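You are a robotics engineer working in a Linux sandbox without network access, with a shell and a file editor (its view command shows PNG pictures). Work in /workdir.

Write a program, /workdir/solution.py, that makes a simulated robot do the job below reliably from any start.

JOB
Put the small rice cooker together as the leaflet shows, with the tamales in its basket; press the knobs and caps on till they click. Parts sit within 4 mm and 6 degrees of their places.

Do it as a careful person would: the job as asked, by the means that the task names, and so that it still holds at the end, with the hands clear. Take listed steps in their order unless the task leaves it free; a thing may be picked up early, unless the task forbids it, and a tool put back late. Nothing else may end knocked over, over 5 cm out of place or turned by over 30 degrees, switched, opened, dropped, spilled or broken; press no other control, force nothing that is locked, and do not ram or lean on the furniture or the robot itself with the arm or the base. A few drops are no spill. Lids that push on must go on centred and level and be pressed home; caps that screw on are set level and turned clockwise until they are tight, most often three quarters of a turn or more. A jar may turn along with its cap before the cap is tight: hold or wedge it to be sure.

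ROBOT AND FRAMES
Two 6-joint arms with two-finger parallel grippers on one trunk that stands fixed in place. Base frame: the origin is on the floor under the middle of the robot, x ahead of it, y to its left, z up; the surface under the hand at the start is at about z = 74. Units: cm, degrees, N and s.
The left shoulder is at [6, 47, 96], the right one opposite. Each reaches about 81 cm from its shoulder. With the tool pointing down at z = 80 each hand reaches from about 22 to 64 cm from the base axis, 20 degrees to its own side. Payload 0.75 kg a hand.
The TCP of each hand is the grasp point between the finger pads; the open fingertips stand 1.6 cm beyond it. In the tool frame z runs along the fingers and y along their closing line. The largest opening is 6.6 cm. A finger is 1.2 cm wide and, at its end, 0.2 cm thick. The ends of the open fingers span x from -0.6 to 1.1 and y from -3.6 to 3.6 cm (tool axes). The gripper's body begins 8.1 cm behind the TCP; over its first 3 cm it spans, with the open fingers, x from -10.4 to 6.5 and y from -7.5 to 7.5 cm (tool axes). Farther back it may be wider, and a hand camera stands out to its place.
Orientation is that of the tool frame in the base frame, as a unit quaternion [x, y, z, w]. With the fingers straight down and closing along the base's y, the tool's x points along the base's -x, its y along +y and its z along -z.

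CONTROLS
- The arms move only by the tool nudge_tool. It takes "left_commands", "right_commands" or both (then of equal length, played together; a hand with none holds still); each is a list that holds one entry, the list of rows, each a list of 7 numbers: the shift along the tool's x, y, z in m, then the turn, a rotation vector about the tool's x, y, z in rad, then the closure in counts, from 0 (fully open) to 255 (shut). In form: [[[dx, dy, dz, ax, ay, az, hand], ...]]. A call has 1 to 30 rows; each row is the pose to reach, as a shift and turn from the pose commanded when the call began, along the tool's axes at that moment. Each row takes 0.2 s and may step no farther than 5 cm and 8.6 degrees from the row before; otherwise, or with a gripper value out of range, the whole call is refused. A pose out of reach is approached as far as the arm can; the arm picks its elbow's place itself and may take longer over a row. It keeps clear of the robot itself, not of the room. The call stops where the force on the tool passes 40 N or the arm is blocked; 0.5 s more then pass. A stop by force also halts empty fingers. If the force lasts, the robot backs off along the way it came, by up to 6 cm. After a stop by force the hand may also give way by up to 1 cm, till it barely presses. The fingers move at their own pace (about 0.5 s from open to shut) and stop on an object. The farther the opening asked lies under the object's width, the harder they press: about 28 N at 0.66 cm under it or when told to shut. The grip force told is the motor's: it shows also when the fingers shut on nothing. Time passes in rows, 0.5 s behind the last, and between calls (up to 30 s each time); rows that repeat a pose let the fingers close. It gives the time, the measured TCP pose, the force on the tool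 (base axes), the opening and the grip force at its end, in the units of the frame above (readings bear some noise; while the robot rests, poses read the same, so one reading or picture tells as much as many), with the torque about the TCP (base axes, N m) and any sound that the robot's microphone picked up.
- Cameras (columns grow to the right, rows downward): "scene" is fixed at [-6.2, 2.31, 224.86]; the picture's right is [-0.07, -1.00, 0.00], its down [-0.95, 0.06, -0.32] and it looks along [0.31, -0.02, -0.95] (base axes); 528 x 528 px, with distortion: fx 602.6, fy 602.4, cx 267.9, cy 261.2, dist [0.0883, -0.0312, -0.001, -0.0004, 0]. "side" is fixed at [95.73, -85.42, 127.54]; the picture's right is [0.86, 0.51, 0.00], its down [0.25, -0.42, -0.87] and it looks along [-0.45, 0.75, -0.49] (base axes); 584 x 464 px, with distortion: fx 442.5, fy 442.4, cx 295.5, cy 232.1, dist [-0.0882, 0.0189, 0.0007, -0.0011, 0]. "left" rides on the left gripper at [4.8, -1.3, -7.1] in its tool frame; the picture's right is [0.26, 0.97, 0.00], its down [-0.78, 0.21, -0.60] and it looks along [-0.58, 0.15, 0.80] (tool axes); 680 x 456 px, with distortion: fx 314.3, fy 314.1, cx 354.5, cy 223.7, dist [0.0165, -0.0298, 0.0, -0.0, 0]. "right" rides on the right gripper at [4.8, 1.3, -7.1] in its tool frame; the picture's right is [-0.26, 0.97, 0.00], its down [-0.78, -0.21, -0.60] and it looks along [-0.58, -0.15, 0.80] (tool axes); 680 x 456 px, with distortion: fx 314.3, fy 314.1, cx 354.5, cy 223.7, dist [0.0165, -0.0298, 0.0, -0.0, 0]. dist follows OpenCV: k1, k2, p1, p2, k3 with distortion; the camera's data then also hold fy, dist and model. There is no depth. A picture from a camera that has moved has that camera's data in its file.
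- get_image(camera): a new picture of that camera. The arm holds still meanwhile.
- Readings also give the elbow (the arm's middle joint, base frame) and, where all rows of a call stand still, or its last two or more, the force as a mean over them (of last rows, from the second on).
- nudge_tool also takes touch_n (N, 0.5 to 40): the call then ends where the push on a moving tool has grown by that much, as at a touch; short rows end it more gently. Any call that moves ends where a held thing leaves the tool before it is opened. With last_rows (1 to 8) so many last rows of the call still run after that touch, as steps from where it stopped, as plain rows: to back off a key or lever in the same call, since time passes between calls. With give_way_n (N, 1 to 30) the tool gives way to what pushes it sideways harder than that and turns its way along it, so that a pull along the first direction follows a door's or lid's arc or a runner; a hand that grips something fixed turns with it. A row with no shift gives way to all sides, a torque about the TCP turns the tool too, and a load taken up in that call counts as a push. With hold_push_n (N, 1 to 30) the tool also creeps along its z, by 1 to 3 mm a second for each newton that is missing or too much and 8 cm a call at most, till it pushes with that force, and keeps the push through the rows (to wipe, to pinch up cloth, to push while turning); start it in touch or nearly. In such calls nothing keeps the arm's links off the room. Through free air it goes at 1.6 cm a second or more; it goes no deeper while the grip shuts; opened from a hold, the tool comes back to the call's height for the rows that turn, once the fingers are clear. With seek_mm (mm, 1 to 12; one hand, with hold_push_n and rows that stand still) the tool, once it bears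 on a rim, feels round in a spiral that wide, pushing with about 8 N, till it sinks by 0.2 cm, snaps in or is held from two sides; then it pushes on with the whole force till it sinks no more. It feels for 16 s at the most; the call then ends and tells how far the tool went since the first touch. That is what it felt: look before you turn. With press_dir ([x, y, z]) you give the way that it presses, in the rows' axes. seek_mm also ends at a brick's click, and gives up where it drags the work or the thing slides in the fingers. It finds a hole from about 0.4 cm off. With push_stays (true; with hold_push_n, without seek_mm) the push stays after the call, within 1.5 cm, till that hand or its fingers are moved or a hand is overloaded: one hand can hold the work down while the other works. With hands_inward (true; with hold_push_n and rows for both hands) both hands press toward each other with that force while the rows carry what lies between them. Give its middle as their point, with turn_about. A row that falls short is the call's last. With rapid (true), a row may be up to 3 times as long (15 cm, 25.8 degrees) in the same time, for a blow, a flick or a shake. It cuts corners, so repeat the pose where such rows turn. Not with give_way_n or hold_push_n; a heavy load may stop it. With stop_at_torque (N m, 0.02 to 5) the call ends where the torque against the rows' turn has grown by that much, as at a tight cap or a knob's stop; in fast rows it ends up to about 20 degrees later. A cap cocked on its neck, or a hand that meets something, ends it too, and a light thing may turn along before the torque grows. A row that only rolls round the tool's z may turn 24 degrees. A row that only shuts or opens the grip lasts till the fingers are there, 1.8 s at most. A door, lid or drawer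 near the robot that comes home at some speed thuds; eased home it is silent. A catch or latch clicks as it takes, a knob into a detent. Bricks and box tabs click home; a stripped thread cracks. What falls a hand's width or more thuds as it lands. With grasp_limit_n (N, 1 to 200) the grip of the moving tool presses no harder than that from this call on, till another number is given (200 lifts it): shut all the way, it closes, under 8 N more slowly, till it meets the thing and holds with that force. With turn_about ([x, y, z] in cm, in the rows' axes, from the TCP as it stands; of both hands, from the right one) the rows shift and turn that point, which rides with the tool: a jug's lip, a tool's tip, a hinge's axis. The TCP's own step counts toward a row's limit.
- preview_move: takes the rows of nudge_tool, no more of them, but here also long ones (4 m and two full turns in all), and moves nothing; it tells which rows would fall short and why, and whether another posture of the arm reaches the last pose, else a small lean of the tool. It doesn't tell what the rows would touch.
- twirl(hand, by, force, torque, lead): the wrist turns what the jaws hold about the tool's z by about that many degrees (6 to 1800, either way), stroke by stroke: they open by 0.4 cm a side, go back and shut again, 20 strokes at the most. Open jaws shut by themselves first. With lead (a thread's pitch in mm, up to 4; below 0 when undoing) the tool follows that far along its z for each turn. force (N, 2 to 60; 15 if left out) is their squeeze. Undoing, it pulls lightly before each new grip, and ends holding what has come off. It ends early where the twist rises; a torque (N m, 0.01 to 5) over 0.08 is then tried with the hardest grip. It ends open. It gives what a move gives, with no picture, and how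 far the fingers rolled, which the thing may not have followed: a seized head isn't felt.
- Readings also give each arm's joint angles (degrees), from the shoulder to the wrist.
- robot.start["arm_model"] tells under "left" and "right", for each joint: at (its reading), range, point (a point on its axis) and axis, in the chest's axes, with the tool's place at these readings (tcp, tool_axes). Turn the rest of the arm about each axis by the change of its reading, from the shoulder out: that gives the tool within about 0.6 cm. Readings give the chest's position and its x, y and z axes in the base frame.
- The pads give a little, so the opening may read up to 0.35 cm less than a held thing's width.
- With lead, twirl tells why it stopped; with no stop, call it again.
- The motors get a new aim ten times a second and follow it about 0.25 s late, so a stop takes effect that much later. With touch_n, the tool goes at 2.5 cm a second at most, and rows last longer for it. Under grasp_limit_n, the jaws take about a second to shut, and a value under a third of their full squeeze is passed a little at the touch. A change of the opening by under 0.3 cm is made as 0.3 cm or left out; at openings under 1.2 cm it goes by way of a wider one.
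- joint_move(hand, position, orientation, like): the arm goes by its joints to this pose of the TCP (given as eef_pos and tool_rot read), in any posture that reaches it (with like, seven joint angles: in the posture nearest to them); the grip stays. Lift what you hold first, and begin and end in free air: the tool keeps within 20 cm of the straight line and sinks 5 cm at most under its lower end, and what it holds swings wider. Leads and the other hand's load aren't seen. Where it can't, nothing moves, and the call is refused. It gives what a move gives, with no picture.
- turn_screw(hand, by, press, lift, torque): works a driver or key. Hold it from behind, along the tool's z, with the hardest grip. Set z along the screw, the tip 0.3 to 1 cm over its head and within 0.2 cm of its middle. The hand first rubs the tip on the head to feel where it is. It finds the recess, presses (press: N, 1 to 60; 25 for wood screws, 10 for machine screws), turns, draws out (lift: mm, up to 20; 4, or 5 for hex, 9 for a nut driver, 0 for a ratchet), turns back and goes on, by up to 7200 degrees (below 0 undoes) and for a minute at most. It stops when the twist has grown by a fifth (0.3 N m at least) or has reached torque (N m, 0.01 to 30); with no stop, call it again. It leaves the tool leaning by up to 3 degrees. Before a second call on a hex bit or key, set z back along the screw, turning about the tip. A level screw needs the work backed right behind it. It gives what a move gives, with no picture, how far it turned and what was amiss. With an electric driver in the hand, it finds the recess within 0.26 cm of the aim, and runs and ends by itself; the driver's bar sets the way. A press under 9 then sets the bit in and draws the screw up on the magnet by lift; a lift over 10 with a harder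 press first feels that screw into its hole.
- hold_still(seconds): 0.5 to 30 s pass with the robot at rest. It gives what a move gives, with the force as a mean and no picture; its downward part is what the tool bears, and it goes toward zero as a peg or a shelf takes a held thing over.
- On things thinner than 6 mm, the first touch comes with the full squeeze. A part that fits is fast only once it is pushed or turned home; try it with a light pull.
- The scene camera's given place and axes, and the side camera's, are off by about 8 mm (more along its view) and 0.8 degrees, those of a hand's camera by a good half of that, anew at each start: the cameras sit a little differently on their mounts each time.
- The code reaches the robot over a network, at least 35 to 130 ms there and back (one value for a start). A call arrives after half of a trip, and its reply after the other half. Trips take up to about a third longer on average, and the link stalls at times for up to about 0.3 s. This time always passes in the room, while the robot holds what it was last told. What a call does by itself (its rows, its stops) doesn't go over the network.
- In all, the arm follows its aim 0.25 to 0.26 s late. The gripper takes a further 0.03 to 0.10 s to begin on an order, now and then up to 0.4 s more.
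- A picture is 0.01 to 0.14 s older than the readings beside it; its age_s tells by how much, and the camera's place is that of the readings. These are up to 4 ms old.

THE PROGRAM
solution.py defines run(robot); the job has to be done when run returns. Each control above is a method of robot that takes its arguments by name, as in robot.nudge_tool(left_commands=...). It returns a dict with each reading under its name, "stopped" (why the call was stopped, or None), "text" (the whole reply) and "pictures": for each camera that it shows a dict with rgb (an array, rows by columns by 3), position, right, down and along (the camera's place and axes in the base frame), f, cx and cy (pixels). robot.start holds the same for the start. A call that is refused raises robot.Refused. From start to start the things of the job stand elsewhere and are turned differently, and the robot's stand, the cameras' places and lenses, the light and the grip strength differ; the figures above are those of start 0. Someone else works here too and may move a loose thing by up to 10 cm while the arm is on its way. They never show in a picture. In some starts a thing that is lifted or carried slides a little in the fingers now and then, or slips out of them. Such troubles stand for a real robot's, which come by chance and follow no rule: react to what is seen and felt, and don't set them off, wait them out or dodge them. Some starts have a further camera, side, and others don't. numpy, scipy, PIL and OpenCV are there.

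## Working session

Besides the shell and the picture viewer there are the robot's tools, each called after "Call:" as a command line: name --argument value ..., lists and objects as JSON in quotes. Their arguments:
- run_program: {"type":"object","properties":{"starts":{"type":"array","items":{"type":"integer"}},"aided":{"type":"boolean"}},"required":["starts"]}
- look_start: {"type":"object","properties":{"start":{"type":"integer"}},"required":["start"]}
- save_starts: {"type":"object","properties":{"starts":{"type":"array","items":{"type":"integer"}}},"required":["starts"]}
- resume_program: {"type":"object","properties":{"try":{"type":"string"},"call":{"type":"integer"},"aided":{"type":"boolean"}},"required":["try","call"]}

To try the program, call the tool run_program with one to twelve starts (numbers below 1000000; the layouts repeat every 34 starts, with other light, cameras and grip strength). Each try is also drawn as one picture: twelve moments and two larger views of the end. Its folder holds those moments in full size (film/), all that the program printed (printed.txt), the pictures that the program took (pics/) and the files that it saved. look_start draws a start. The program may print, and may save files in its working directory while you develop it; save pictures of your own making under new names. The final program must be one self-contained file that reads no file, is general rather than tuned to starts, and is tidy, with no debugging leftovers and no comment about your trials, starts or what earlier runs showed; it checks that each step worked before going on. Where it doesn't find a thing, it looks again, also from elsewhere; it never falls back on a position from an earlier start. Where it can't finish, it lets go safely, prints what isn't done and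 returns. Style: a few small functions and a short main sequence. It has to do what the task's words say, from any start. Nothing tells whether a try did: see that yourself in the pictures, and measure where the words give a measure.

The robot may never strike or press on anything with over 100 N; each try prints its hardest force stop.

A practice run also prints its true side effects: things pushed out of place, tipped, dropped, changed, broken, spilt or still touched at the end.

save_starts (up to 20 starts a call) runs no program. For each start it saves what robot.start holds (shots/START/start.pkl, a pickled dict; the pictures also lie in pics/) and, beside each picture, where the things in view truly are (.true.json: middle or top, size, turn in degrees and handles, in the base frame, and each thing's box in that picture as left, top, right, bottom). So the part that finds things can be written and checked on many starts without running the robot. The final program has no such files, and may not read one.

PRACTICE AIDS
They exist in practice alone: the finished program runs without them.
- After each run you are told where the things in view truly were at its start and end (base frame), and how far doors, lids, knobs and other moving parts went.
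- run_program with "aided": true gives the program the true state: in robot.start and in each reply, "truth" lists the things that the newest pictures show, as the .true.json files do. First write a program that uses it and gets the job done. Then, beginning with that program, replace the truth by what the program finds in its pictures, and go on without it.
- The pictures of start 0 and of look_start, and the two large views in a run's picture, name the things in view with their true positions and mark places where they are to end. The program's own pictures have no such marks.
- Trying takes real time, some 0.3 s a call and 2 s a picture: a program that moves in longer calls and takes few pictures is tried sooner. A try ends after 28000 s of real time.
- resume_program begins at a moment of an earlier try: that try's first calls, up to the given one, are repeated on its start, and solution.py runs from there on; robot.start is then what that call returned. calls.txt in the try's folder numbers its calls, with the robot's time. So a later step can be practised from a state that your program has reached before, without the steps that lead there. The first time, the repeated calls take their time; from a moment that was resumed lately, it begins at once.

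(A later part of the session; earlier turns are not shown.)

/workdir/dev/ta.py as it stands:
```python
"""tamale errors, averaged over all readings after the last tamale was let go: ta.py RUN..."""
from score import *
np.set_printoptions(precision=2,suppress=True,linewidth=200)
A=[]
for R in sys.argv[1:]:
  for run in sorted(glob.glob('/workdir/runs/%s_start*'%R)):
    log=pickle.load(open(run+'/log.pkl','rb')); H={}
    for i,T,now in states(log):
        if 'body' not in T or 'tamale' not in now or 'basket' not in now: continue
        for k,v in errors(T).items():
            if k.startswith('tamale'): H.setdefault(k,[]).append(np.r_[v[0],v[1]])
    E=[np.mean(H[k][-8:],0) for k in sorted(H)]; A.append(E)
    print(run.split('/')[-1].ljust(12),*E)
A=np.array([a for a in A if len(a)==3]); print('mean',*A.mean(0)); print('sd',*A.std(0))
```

```bash
cd /workdir; ls; ls runs | tail -20; cat dev/m1.py
```

```text
build.py
dev
pics
runs
shots
solution.py
src
src_019
start0
truths.py
v
019_start6
020_start27
021_start27
022_start27
023_start100
023_start104
023_start81
023_start82
023_start83
023_start93
023_start94
023_start95
024_start139
024_start150
024_start160
024_start161
024_start162
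024_start163
024_start167
024_start168
def resumed(cell):
    if RESUME: cell,_=restore(RESUME,cell.robot); Cell.survey=lambda s:None
    return cell
real_run=run
def run(robot):
    r=Rec(robot); STATE['robot']=r
    if RESUME: Cell.__init__=lambda s,robot:setattr(s,'robot',robot)
    try: real_run(r); r.get_image(camera='scene')
    except Exception: traceback.print_exc(file=__import__('sys').stdout)
    r.save(); print('\n'*2500)
RESUME=None
STOP=7
if STOP:
    all_pending=pending
    def pending(cell): return [s for s in all_pending(cell) if STEPS.index(s)<STOP]
```

```bash
cd /workdir/dev; OMP_NUM_THREADS=1 python score.py 024 2>&1 | tail -30; OMP_NUM_THREADS=1 python ta.py 024 2>&1 | tail -40; cd ..; grep -h TROUBLE runs/024_*/printed.txt | head -20
```

```text
139  7 
150  7 
160  7 pot 3.1 ta1 2.8
161  7 ta1 3.1
162  7 
163  7 
167  7 
168  7 
024_start139 [0.1  0.14 0.   1.  ] [ 0.1  0.2  0.  -1. ] [0.   0.06 0.   0.  ]
024_start150 [-0.    0.14  0.    1.  ] [ 0.1 -0.   0.   0. ] [0.   0.06 0.   0.  ]
024_start160 [-0.14  0.24  0.    0.  ] [-0.09  0.2   0.    0.  ] [-0.05  0.06  0.   -1.  ]
024_start161 [-0.   -0.06  0.    1.  ] [-0.1 -0.1  0.   1. ] [-0.3   0.06  0.    0.  ]
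024_start162 [0.05 0.04 0.   0.  ] [-0.1  0.   0.   0. ] [-0.06 -0.14  0.    1.  ]
024_start163 [-0.2   0.04  0.    0.  ] [ 0.1 -0.   0.  -1. ] [0.1  0.16 0.   0.  ]
024_start167 [ 0.18  0.13  0.   -2.  ] [0.06 0.13 0.   0.  ] [ 0.13 -0.12  0.    1.  ]
024_start168 [-0.17  0.14  0.    0.  ] [0.  0.2 0.  0. ] [-0.13 -0.04  0.    0.  ]
mean [-0.02  0.1   0.    0.12] [ 0.01  0.08  0.   -0.12] [-0.04  0.01  0.    0.12]
sd [0.13 0.09 0.   0.93] [0.09 0.11 0.   0.6 ] [0.13 0.1  0.   0.6 ]
[42] TROUBLE the timer knob is not where it was
[201] TROUBLE the left arm was stopped: stopped in row 8 (left hand): the held thing left the tool; the commanded pose is now the measured one
[228] TROUBLE the left arm was stopped: stopped in row 6 (left hand): the held thing left the tool; the commanded pose is now the measured one
[40] TROUBLE something has been moved
```

```bash
cd /workdir; wc -l src/*; cat src/i_job.py
```

```text
    80 src/a_geometry.py
   189 src/b_shapes.py
   142 src/c_vision.py
   158 src/d_belief.py
   204 src/e_arm.py
   191 src/f_find.py
   155 src/g_plan.py
   263 src/h_cell.py
   683 src/i_job.py
  2065 total
# ---------------------------------------------------------------- handling

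# A part, the one that bears it, its place on that and its turn against the body; the height over that place
# where it has to find its way in, the height where it is clear of everything, and whether it clicks.
Step = namedtuple("Step", "name base offset yaw entry clear click")
STEPS = (
    Step("timer knob", "body", (-2.6, -12.9, 4.04), 0, 0.78, 0.9, True),
    Step("button cap", "body", (2.6, -12.9, 4.04), 0, 0.78, 0.9, True),
    Step("pot", "body", (0, 0, 3.98), 0, 7.45, 7.6, False),
    Step("basket", "pot", (0, 0, 8.63), 0, 0.6, 0.8, False),
    Step("tamale", "basket", (0, 4.24, 1.2), 0, 0.0, 0.5, False),
    Step("tamale", "basket", (0, -4.24, 1.2), 0, 0.0, 0.5, False),
    Step("tamale", "basket", (0, 0, 1.2), 0, 0.0, 0.5, False),
    Step("inner lid", "basket", (0, 0, 4.28), 0, 0.7, 0.8, False),
    Step("outer lid", "inner lid", (0, 0, 0.2), 0, 2.0, 4.2, False),
    Step("float valve", "outer lid", (-5.5, 0, 1.15), 0, 1.22, 1.3, False),
    Step("vent cap", "outer lid", (5.5, 0, 2.4), 0, 0.9, 1.2, True),
    Step("lid knob", "inner lid", (0, 0, 4.2), 0, 0.9, 1.0, True),
    Step("paddle holder", "body", (9.3, -8.4, 3.95), 0, 4.45, 4.5, False),
    Step("drip cup", "body", (-9.3, -8.4, 5.22), 0, 3.18, 3.2, False),
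    Step("paddle", "paddle holder", (0, 0, 0.45), 47.9, 5.65, 5.8, False),
)
HOVER = 2.4
TURNABLE = ("basket", "outer lid")
WATCHED = (*BIG, "tamale", "paddle")
ROLLS = (-14, 14, -28, 28)

# Where a part is tried, three times a look, relative to where it is believed to go in.
PECKS = np.vstack([np.zeros((2, 3)), turn(EZ, 137.5 * np.arange(16)) @ EX * np.linspace(0.08, 0.25, 16)[:, None]])


def ideal(step):
    """The part's place in the body's frame."""
    below = next((ideal(other) for other in STEPS if other.name == step.base), np.eye(4))
    return below @ upright(step.offset, step.yaw)


def seat(things, step, trueness=0.0):
    """Where the part belongs: on its base as that now sits or, with more trueness, as that ought to sit."""
    base, body = (next(thing for thing in things if thing.name == name) for name in (step.base, "body"))
    axes = body.pose[:3, :3]
    if step.base in TURNABLE:
        axes = axes @ turn(EZ, wrap(heading((inv(body.pose) @ base.pose)[:3, 0]), KINDS[step.base].period))
    pose = frame(base.pose[:3, 3], axes) @ upright(step.offset, step.yaw)
    return twisted(pose, twist_between(pose, body.pose @ ideal(step)) * trueness * [1, 1, 0, 0, 0, 1])


def variants(step):
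    """The poses, relative to the seat, in which the part may be let go, and how little each is liked."""
    turns = [upright((0, 0, 0), yaw) for yaw in range(0, 360, KINDS[step.name].period or 10)]
    if step.name == "tamale":
        return [(frame(drop * EZ, turn(EX, lean)) @ pose, abs(lean) / 7)
                for pose in turns for lean, drop in ((0, 0.4), (7, 0.2), (-7, 0.2), (14, 0.25), (-14, 0.25))]
    if step.name == "paddle":
        return [(pose @ upright((0, 0, 0), skew), abs(skew) / 4) for pose in turns for skew in (0, 12, -12)]
    return [(shifted(pose, 0.4 * EZ * (step.name == "pot")), 0.0) for pose in turns]


def misfit(part, goal):
    """How far the part's middle is aside from and above the goal, how far it tilts and how far it is turned."""
    local, kind = inv(goal) @ part.pose, KINDS[part.name]
    x, y, z = apply(local, kind.height / 2 * EZ)
    yaw = abs(wrap(heading(local[:3, 0]), kind.period)) if kind.period else 0.0
    return np.array([np.hypot(x, y), abs(z - kind.height / 2), angle(local[:3, 2], EZ), yaw])


def fault(things, part, turn_allowed=6.0):
    """How far the part is off its seat; 1 is as far as is allowed."""
    if part.step.click or part.parent is None:
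        return 0.0 if part.clicked else np.inf
    allowed = np.array([0.4, 0.45, 2.6 if part.name in BIG else 6, turn_allowed])
    truenesses = (0, 0.9) if part.name in WATCHED and part.name != "paddle" else (0,)
    return max((misfit(part, seat(things, part.step, trueness)) / allowed).max() for trueness in truenesses)


def tool_goal(arm, target, rise=0.0):
    """The tool pose that brings the held part, as it now sits in the fingers, over the target."""
    part, target = arm.held, shifted(target, rise * EZ)
    held = inv(arm.tool.pose) @ part.pose
    if not KINDS[part.name].period:
        target = target @ upright((0, 0, 0), heading((arm.grasp @ held)[:3, 0]))
    return target @ inv(held)


def loose_parts(cell):
    return [thing for thing in cell.things if thing.parent is None and thing.name not in ("body", *FIXTURES)]


def holding(arm):
    return arm.held is not None and arm.opening > HOLDS[arm.held.name].width / 2


def opening_for(cell, part, move):
    """As wide an opening as there is room for round the part."""
    hold, q = HOLDS[part.name], move.arm.solve(part.pose @ move.grasp)
    openings = np.minimum(hold.width + np.maximum([3.0, 2.0, 1.4, 0], hold.room), WIDEST)
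    rooms = np.array([gaps(*move.arm.balls(q, opening), cell.things, min(lowest(part.name, part.pose), TABLE + 0.4))
                      for opening in openings])
    return openings[np.argmax(rooms > min(0.3, rooms[-1] - 0.05))]


def see_table(cell):
    """Sees from overhead that the big loose things are still where they were."""
    view = cell.view()
    for thing in cell.named("body") + loose_parts(cell):
        share, amount = view.support(thing, cell.things, 2.5)
        note("overhead", thing.name, round(share, 2), round(amount)) if amount > 110 and share < 0.45 else 0  # DBG
        if amount > 110 and share < 0.3:
            cell.lost.add(thing)
    if cell.lost:
        raise Trouble("something has been moved")


def reach_for(cell, part, move):
    """Brings the open fingers round the part, seeing on the way that it and its neighbours are still where they were."""
    arm, planned = move.arm, part.pose
    cell.withdraw(arm.partner)
    arm.set_fingers(opening_for(cell, part, move))
    cell.travel(arm, arm.solve(part.pose @ move.grasp @ frame(-BACK_OFF * EZ)))
    if len(part.failures) < 4:
        see_table(cell)
    for close in (False, True):
        view = cell.view(arm)
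        share = cell.track([view], part, ROLLS if part.name == "paddle" and part.pose[2, 2] < 0.7 else ())
        if part.name in TURNABLE and not close:
            cell.orient([view], part)
        check("pick", cell, part, share, [view])  # DBG
        if share < (FAINT if part.name == "tamale" else FAIR):
            cell.lost.add(part)
            raise Trouble(f"the {part.name} is not where it was")
        cell.refresh([view])
        if np.linalg.norm(twist_between(planned, part.pose) / spread(1.5, 12)) > 1:
            raise Trouble(f"the {part.name} stands otherwise than was thought")
        for _ in range(3):
            lag, force = arm.lag(part.pose @ move.grasp), arm.reading("contact_force")[2]
            if 0.6 < lag[2] < 3 and force > 15:
                raise Trouble(f"something keeps the hand from the {part.name}")
            if np.linalg.norm(lag) > 0.22 and not (0 < lag[2] < 0.6 and force > 9):
                arm.move(part.pose @ move.grasp)


def grip(cell, part, move):
    """Shuts the fingers on the part, which from then on rides with them."""
    arm, width, opening = move.arm, HOLDS[part.name].width, move.arm.opening
    cell.lost.add(part)
    arm.set_fingers(0, grasp_limit_n=5 if part.name == "tamale" else 200)
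    note("grip", arm.opening, arm.reading("finger_force"), arm.lag(part.pose @ move.grasp), arm.reading("contact_force"))  # DBG
    if not -0.55 < arm.opening - width < 0.3 or arm.opening < width / 2:
        arm.set_fingers(opening)
        raise Trouble(f"the fingers missed the {part.name}")
    aside = apply(inv(arm.tool.pose) @ part.pose @ move.grasp, PAD)[1]
    arm.pinch.local, arm.held, arm.grasp, arm.clicked, arm.snags = frame(PAD), part, move.grasp, False, 0
    cell.attach(part, arm.pinch, spread(0.02, 0.1))
    part.local = shifted(part.local, -aside * EY)
    cell.belief.doubt(arm.pinch, spread(0.1, 1.5 if part.name in WATCHED else 0.7))


def lift_up(cell, arm, height):
    lifted = shifted(arm.tool.pose, height * EZ)
    for _ in range(3):
        arm.move(lifted)
        if arm.lag(lifted)[2] > -0.8:
            break
    examine(cell, arm, [cell.view(arm)])


def examine(cell, arm, views):
    """Sees how the part sits in the fingers, allowing for more and more of a slide."""
    part, best = arm.held, (-1, None)
    before = cell.belief.save()
    for scale in (1, 4):
        cell.belief.doubt(arm.pinch, scale * spread((0.1, 0.03, 0.1), 1.2 if part.name in BIG else (0.4, 1, 0.4)), 1)
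        share = cell.track(views, part) - 0.015 * scale
        best = max(best, (share, cell.belief.save()), key=lambda option: option[0])
        cell.belief.restore(before)
        if share > SURE:
            break
    cell.belief.restore(best[1])
    cell.refresh(views)
    check("held", cell, part, best[0], views)  # DBG
    if best[0] < 0.2 or not holding(arm):
        raise Trouble(f"the {part.name} has slipped")


def watch(cell, arm):
    """Takes a hand to where its camera sees the whole cooker."""
    x, y, _ = cell.named("body")[0].pose[:3, 3]
    cell.travel(arm, spot(arm, x - 13, y * arm.side + 22, 105, -62, 30))
    if arm.opening < WIDEST - 0.3:
        arm.set_fingers(WIDEST)


def watch_blade(cell, paddle):
    """Takes a hand to where its camera sees the seated paddle's blade aslant, which shows best how it is turned."""
    away = cell.named("body")[0].pose[:3, :3] @ turn(EZ, -107) @ EX
    pose = frame((*(paddle.pose[:3, 3] + 15 * away)[:2], 105), pointing(heading(-away), 25))
    arm = min(cell.arms, key=lambda arm: strain(arm.solve(pose)))
    for hand in (arm.partner, arm):
        cell.withdraw(hand)
    arm.set_fingers(WIDEST)
    cell.travel(arm, arm.solve(pose))
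    return arm


def see_cooker(cell, step, views):
    """Sees anew where the body, the step's base and the lid are, as far as they show; they may have been pushed a little."""
    for thing in cell.things:
        if thing.name == "body" or thing.parent and thing.name in (step.base, "outer lid") and thing.step is not step:
            amount = max(view.support(thing, cell.things)[1] for view in views)
            if amount > (40 if step.name in BIG else 6):
                yaw = 0.15 if thing.name == "body" else 1.5 * (thing.name in TURNABLE)
                cell.belief.doubt(thing, spread((0.055, 0.055, 0.007), (0.02, 0.02, yaw)), 1)
                share = cell.track(views, thing)
                note("cooker", thing.name, round(share, 2), round(amount))  # DBG
                if share < FAIR and amount > 60:
                    cell.lost |= {thing, *cell.named("body")}
                    raise Trouble(f"the {thing.name} is not where it was")


def look_over(cell, step, eyes):
    """Sees how the first of the hands holds its part over the cooker."""
    views = [cell.view(eye) for eye in eyes]
    see_cooker(cell, step, views)
    examine(cell, eyes[0], views)
    check("over", cell, eyes[0].held, 0, views, step)  # DBG


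def peck(cell, arm, goal, entry):
    """Comes down lightly on the entry, from just above. Tells whether the part has gone in."""
    def height():
        return arm.lag(goal)[2]

    arm.move(shifted(goal, (entry + 0.3) * EZ), 0.3)
    free = arm.reading("contact_force")[2]
    if free > 16:
        cell.lost.add(cell.named("body")[0])
        raise Trouble(f"something is in the way of the {arm.held.name}")
    for _ in range(3):
        arm.move(shifted(goal, (entry - 0.6) * EZ), 0.2)
        note("peck", arm.lag(goal), "of", entry, "F", free, arm.reading("contact_force"))  # DBG
        if height() < entry - 0.3 or arm.reading("contact_force")[2] > free + 3:
            break
    return height() < entry - 0.3


def press_home(arm, goal):
    """Pushes harder and harder, as long as the part is well in, till it clicks."""
    for force in (8, 15, 21, 27):
        if not arm.clicked and arm.lag(goal)[2] < (0.6 if force == 8 else 0.4):
            arm.push(force)
            note("push", force, arm.lag(goal), arm.reading("contact_force"))  # DBG
    arm.push(0)
    return arm.clicked


def insert(cell, step, arm, variant, eyes):
    """Lines the held part up from above, always ending on the way down, and tries round till it goes in."""
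    def goal(rise=0.0):
        return tool_goal(arm, seat(cell.things, step, 0.5 * (step.name == "tamale")) @ variant, rise)

    entry, refusals = step.entry - variant[2, 3], 0
    for offsets in PECKS.reshape(-1, 3, 3):
        for rise in (step.clear + 1.2, max(entry, 0) + 0.9):
            look_over(cell, step, eyes)
            arm.move(goal(rise), 0.3)
        for offset in offsets:
            if entry <= 0 or peck(cell, arm, shifted(goal(), offset), entry):
                for _ in range(3):
                    if arm.lag(goal())[2] > 0.2 and not arm.clicked:
                        arm.move(goal(), 0.3)
                check("down", cell, arm.held, 0, [], step)  # DBG
                if press_home(arm, goal()) if step.click else arm.lag(goal())[2] < 0.45:
                    return
                refusals += 1
                break
            arm.move(goal(entry + 1.0), 0.3)
        arm.move(goal(step.clear + HOVER))
        cell.belief.doubt(arm.pinch, spread(0.03, (0.3, 3, 0.3)), 1)
        if refusals > 1:
            break
    cell.lost.add(cell.named("body")[0])
    raise Trouble(f"the {step.name} does not go in")


def settle(cell, step, arm, variant, eyes):
    """Shifts the held part within the play of its seat till it is seen to sit well."""
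    for allowed in (0.12, 0.13, 0.14, 0.16, 0.18, 0.2, 0.25, np.inf):
        look_over(cell, step, eyes)
        target = seat(cell.things, step, 0.5 * (step.name != "paddle")) @ variant
        if np.all(misfit(arm.held, target) < allowed * np.array([1, 2.2, 15, 11])):
            break
        for rise in (0.4, 0.0):
            arm.move(tool_goal(arm, target, rise), 0.2)


def inspect(cell, part, eyes):
    """Sees how a part that was let go has come to sit, and how its loose neighbours do."""
    views = [cell.view(eye) for eye in eyes]
    see_cooker(cell, part.step, views)
    for thing in [part] + [other for other in cell.named(part.name) if other is not part and other.parent]:
        cell.belief.doubt(thing, spread((0.1, 0.1, 0.01), (0.1, 0.1, 1.5 * (KINDS[part.name].period > 0))), 1)
        share = cell.track(views, thing, ROLLS if thing.name == "paddle" else ())
        if thing.name in TURNABLE:
            cell.orient(views, thing)
        _, above, tilt, _ = misfit(thing, seat(cell.things, thing.step))
        check("placed", cell, thing, share, views, thing.step)  # DBG
        if share < FAIR and thing is part and not part.clicked:
< truncated lines 318-398 >
..., 50).sum())
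        if cell.clearance(arm, arm.q[None])[0] < 0.5:
            arm.move(shifted(arm.tool.pose, 3 * EZ))
        carry(cell, arm, rest)
    elif holding(arm):
        with contextlib.suppress(Trouble):
            while lowest(part.name, part.pose) > TABLE + 0.2 and arm.reading("contact_force")[2] < 9:
                arm.move(shifted(arm.tool.pose, -0.7 * EZ))
    elif not part and cell.clearance(arm, arm.q[None])[0] < 1:
        with contextlib.suppress(Trouble):
            arm.move(arm.tool.pose @ frame(-BACK_OFF * EZ))
    if arm.held:
        below = part.step and misfit(part, seat(cell.things, part.step))[0] < 2
        part.parent, part.local = None, seat(cell.things, part.step) if below else upright((*part.pose[:2, 3], TABLE))
        cell.attach(part, cell.named(part.step.base)[0] if below else None, spread(0.3, 3))
        cell.lost.add(part)
        let_go(arm)


def recover(cell):
    """After trouble: frees the hands and finds what was lost sight of, on the cooker or on the table."""
    for arm in cell.arms:
        free_hand(cell, arm)
    for thing in sorted(cell.lost, key=lambda thing: (thing.name != "body", thing.name)):
        if not ((thing.parent or thing.name == "body") and thing in cell.things and see_again(cell, thing)):
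            cell.search(thing)


def views_of_cooker(cell):
    for arm in cell.arms:
        watch(cell, arm)
    views = [cell.view(arm) for arm in cell.arms]
    cell.refresh(views)
    return views


def see_again(cell, thing):
    """Looks from both sides for the body, or a part on it, near where it is believed to be."""
    views = views_of_cooker(cell)
    cell.belief.doubt(thing, spread(0.7, 4), 1)
    share = cell.track(views, thing, np.outer(range(8, 49, 8), (1, -1)).ravel().tolist() if KINDS[thing.name].period else ())
    check("inspect", cell, thing, share, views)  # DBG
    if share > (FAIR if thing.parent else SURE):
        cell.lost.discard(thing)
    return thing not in cell.lost


# ---------------------------------------------------------------- what to do next

# A part and its move, how far to lift it first, and whether it is engaged in its seat already.
Errand = namedtuple("Errand", "part move lift engaged")
AWKWARD = 9.0


def lift_of(part):
    return part.step.clear + 1 if part.parent else 4.5 if part.name == "paddle" else 2.0


def awkwardness(pose):
    """How badly the body stands for the arms; up to 1 will do."""
    x, y = pose[..., 0, 3], pose[..., 1, 3]
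    askew = wrap(heading(pose[..., :3, 0]) + 90 - 2 * y - 8 * np.sign(y))
    return np.max([(np.hypot(x - 6, 47 - np.abs(y)) - 57) / 9.5, (48 - x) / 12, np.abs(y) / 14, np.abs(askew) / 60], 0)


def finished(pose):
    """The big pieces of the finished cooker in this pose."""
    return [Thing("body", pose)] + [Thing(step.name, pose @ ideal(step)) for step in STEPS if step.name in BIG]


def strands(cell, pose, crowded=False):
    """Whether the finished cooker, in this pose, would keep the arms from a part that they could take up else."""
    def cost(part, things):
        gone = ["body", *itertools.takewhile(part.name.__ne__, (step.name for step in STEPS))]
        crowd = [thing for thing in cell.others(part) if crowded and thing.name not in gone]
        return np.min(first_costs(cell.arms, part, lift_of(part), things + crowd))

    return any(cost(part, finished(pose)) > 4 > cost(part, []) for part in loose_parts(cell)
               if np.linalg.norm(part.pose[:3, 3] - pose[:3, 3]) < 24)


def clear_away(cell, part, rests, ghosts=()):
    """An errand that takes the part to one of the rests, an early one rather, or None."""
    others, targets = cell.others(part), [(rest, 0.003 * i) for i, rest in enumerate(rests)]
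    first = first_costs(cell.arms, part, lift_of(part), others)
    move = best_move(cell.arms, part.name, grasps(part.name)[0], first, targets, HOVER, [*others, *ghosts])
    return Errand(part, move._replace(final=False), lift_of(part), False) if move.cost < AWKWARD else None


def stroke(cell, body, way, others):
    """An errand that drags the body as far through these poses as one grasp allows, or None."""
    (holds, dislike), errand = grasps("body"), None
    worst = np.array(first_costs(cell.arms, body, 1, others))
    for pose in way[1:]:
        for arm, costs in zip(cell.arms, worst):
            ok = costs < 3
            costs[ok] = np.maximum(costs[ok], dislike[ok] + grasp_costs(arm, "body", pose, holds[ok], 1, others))
        if worst.min() < 3:
            side, i = np.unravel_index(worst.argmin(), worst.shape)
            errand = Errand(body, Move(worst.min(), cell.arms[side], holds[i], pose, False), 0, False)
    return errand


def stands(cell, body, others):
    """Better poses for the body, best first, each with the things that are in the way of sliding it there."""
    steps = np.mgrid[-7:8, -7:8, -11:12].reshape(3, -1).T
    poses = upright(body.pose[:3, 3] + steps * [1.5, 1.5, 0], heading(body.pose[:3, 0]) + 15 * steps[:, 2])
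    ways = (np.rint(np.linspace(0, steps, 12)).astype(int) - steps[0]) @ [15 * 23, 23, 1]
    (points, radii), foot = body.shape.skin, body.shape.corners[body.shape.corners[:, 2] < 1]
    rooms = np.array([np.concatenate([gaps(apply(batch, points), radii, [thing], 0) for batch in np.split(poses, 15)])
                      for thing in others])
    blocks = rooms[:, ways].min(1) < np.minimum(rooms[:, ways[0]] - 0.1, 1.2)
    troubles = [9 if thing.name in FIXTURES or np.min(first_costs(cell.arms, thing, lift_of(thing), cell.others(thing))) > 6
                else 0.3 + 0.3 * (thing.name in (*BIG, *TOP_HEAVY)) for thing in others]
    mats = cell.on_mat(apply(poses, foot)).sum(1)
    costs = (awkwardness(poses) + troubles @ blocks + 0.15 * (mats[ways].max(0) - mats[ways[0]]) - 0.1 * rooms.min(0).clip(1.2)
             + np.linalg.norm(steps * [0.03, 0.03, 0.02], axis=1))
    good = (awkwardness(poses) < max(awkwardness(body.pose) - 0.2, 0.88)) & steps.any(1)
    costs = np.where(good & (apply(poses, foot)[..., 0].min(1) > cell.bounds[0, 0] - 3), costs, 9).reshape(-1, 23)
    good = (costs < 5) & (costs <= np.sort(costs)[:, 2:3])
    return [(poses[i], list(itertools.compress(others, blocks[:, i]))) for i in sorted(np.flatnonzero(good), key=costs.item)]


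def bring_round(cell):
    """An errand toward standing the empty body better, if it is too far, faces away or shuts a part off; else None."""
    body = cell.named("body")[0]
    if body.placings > 11 or any(thing.parent for thing in cell.things if thing.name in BIG):
        return None
    if awkwardness(body.pose) < 1 and not strands(cell, body.pose):
        return None
    others, body.placings = [thing for thing in cell.things if not thing.rides_on(body)], body.placings + 1
    for pose, blockers in stands(cell, body, others):
        if awkwardness(pose) > 1 or not (strands(cell, pose) or strands(cell, pose, True)):
            way = [twisted(body.pose, share * twist_between(body.pose, pose)) for share in np.linspace(0, 1, 9)]
            ghosts = [Thing("body", stop) for stop in way[1:-1]] + finished(pose)
            errand = stroke(cell, body, way, [thing for thing in others if thing not in blockers])
            if errand and blockers:
                errand = clear_away(cell, blockers[0], cell.rests(blockers[0], blockers[0].pose[:2, 3], ghosts), ghosts)
            if errand:
                note("stand", pose[:2, 3], heading(pose[:3, 0]).round(), [thing.name for thing in blockers])  # DBG
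                return errand
    body.placings = np.inf


def onward(cell, step, part, things, rests):
    """The next errand for a part on its way to its seat."""
    goal = seat(cell.things, step)
    engaged = bool(part.parent) and part.name in WATCHED and np.all(misfit(part, goal) < (1, 0.3, 8, 20))
    lift = lift_of(part) if not engaged else 0.8 if part.name == "tamale" else 0.2
    targets = [(goal @ pose, cost) for pose, cost in variants(step)
               if not engaged or angle((goal @ pose)[:3, 0], part.pose[:3, 0]) < 25]
    move = plan(cell.arms, part, lift, targets, 0.5 if engaged else step.clear + HOVER, things, [] if engaged else rests)
    return Errand(part, move, lift, engaged)


def make_room(cell, step, errand):
    """An errand that takes a loose thing out of the way of this one, if that helps; else this one."""
    part, places = errand.part, np.array([errand.part.pose[:3, 3], seat(cell.things, step)[:3, 3], (cell.bounds[0, 0] + 4, 0, TABLE)])
    near = sorted((thing.shape.distance(apply(inv(thing.pose), places)).min(), i, thing)
                  for i, thing in enumerate(loose_parts(cell)) if thing is not part)
    for *_, blocker in near[:6]:
        things = [thing for thing in cell.others(part) if thing is not blocker]
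        freed = onward(cell, step, part, things, cell.rests(part)[:60])
        if freed.move.cost < min(AWKWARD, errand.move.cost - 2):
            arm, grasp = freed.move.arm, freed.move.grasp[None]
            rests = [rest for rest in cell.rests(blocker, blocker.pose[:2, 3]) if sum(
                grasp_costs(arm, part.name, pose, grasp, rise, [Thing(blocker.name, rest)])[0]
                for pose, rise in ((part.pose, freed.lift), (freed.move.target, HOVER))) < freed.move.cost + 0.2]
            if first := clear_away(cell, blocker, rests):
                return first
    return errand


def next_errand(cell, step):
    """What to take up next, and where to put it, to get on with the step."""
    parts = [part for part in cell.things if part.step is step] or [part for part in cell.named(step.name) if not part.step]
    for name, found in (("body", cell.named("body")), (step.name, parts)):
        if not found:
            cell.lost = {Thing(name, upright((50, 0, TABLE)))}
            raise Trouble(f"the {name} has not been seen yet")
    if errand := bring_round(cell):
        return errand
    errands = [onward(cell, step, part, cell.others(part), []) for part in parts]
    errand = min(errands, key=lambda errand: errand.move.cost)
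    if errand.move.cost > 3 and not errand.engaged:
        errands = [onward(cell, step, part, cell.others(part), cell.rests(part)) for part in parts]
        errand = min(errands, key=lambda errand: errand.move.cost)
    errand = make_room(cell, step, errand) if errand.move.cost > AWKWARD and not errand.engaged else errand
    if errand.move.arm is None:
        cell.lost.add(errand.part)
        errand.part.placings += 2
        raise Trouble(f"no arm can take the {step.name} to its place")
    return errand


def suited_target(cell, step, arm):
    """The pose in its seat that suits the way in which the held part has come to sit in the fingers."""
    part = arm.held
    targets = [(seat(cell.things, step) @ pose, cost) for pose, cost in variants(step)]
    move = best_move([arm], part.name, (inv(part.pose) @ arm.tool.pose)[None], [np.zeros(1)], targets,
                     step.clear + HOVER, cell.others(part))
    if move.arm is None:
        raise Trouble(f"the {part.name} is held the wrong way")
    return move.target


def advance(cell, step):
    """Runs one errand toward getting the step done."""
    part, move, lift, engaged = next_errand(cell, step)
    part.step, variant = step if move.final else part.step, inv(seat(cell.things, step)) @ move.target
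    note("plan", part.name, move.arm.name, round(move.cost, 2), move.final or (move.target[:2, 3].round(), heading(move.target[:3, 0]).round()), "engaged" * int(engaged), "tilt", angle(move.grasp[:3, 2], -EZ).round(), "lean", angle(variant[:3, 2], EZ).round(), variant[2, 3].round(1), move.grasp[0, 3].round(1), "roll", np.degrees(np.arcsin(move.grasp[2, 1])).round())  # DBG
    part.failures.append(move)
    reach_for(cell, part, move)
    grip(cell, part, move)
    if part.name == "body":
        drag(cell, move.arm, move.target)
    else:
        lift_up(cell, move.arm, lift)
        if move.final and part.name == "paddle" and not engaged:
            variant = inv(seat(cell.things, step)) @ suited_target(cell, step, move.arm)
        place(cell, step, move.arm, variant, engaged) if move.final else carry(cell, move.arm, move.target)
    part.failures.pop()


def seated(cell):
    return {part.step: part for part in cell.things if part.step and part.parent and part not in cell.lost}


def pending(cell):
    """The steps that are still to do. A part that is nearly right is corrected a few times, unless it is covered."""
    done = seated(cell)
    top = max((i for i, step in enumerate(STEPS) if step in done and step.name in (*BIG, "lid knob")), default=0)

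    def good(part):
        laden = any(other.parent is part for other in cell.things)
        allowed = 2.5 if part.placings > 4 else 1.3 if laden else 0.55 + 0.08 * part.placings
        return fault(cell.things, part, 2.8 if part.name in TURNABLE else 6) <= allowed

    return [step for i, step in enumerate(STEPS) if step not in done or i >= top and not good(done[step])]


def review(cell):
    """Looks the finished cooker over from both sides. Tells which steps have come undone."""
    with contextlib.suppress(Trouble):
        views = views_of_cooker(cell)
        for part in seated(cell).values():
            shares = [share for share, amount in (view.support(part, cell.things, 2.5) for view in views) if amount > 25]
            if max(shares, default=1) < FAIR:
                cell.lost.add(part)
    return pending(cell)


def assemble(cell):
    """Works through the steps, with as many errands and fresh attempts as each takes."""
    attempts, troubled = Counter(), False
    while steps := pending(cell) or review(cell):
        attempts[steps[0]] += 1
        if attempts[steps[0]] > 24:
            raise Trouble(f"the {steps[0].name} could not be put in its place")
        try:
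            recover(cell) if troubled or cell.lost else advance(cell, steps[0])
            troubled = False
            checkpoint(cell)  # DBG
        except Trouble as trouble:
            note("TROUBLE", trouble)  # DBG
            troubled = True


def stand_clear(cell, arm):
    """Leaves nothing in the hand, and takes it away from the things."""
    for _ in range(5):
        with contextlib.suppress(Trouble):
            free_hand(cell, arm)
            return cell.withdraw(arm)


def report(cell):
    done = seated(cell)
    undone = [step.name for step in STEPS
              if step not in done or done[step].placings > 4 and fault(cell.things, done[step]) > 1]
    print(f"Not done, or not well in place: {', '.join(undone)}." if undone else "The rice cooker is put together.")


def run(robot):
    cell = Cell(robot)
    cell = resumed(cell)  # DBG
    try:
        cell.survey()
        checkpoint(cell)  # DBG
        assemble(cell)
    except Exception as error:
        print(f"Giving up: {error}")
        traceback.print_exc(file=__import__("sys").stdout)  # DBG
    for arm in cell.arms:
        stand_clear(cell, arm)
    report(cell)
```

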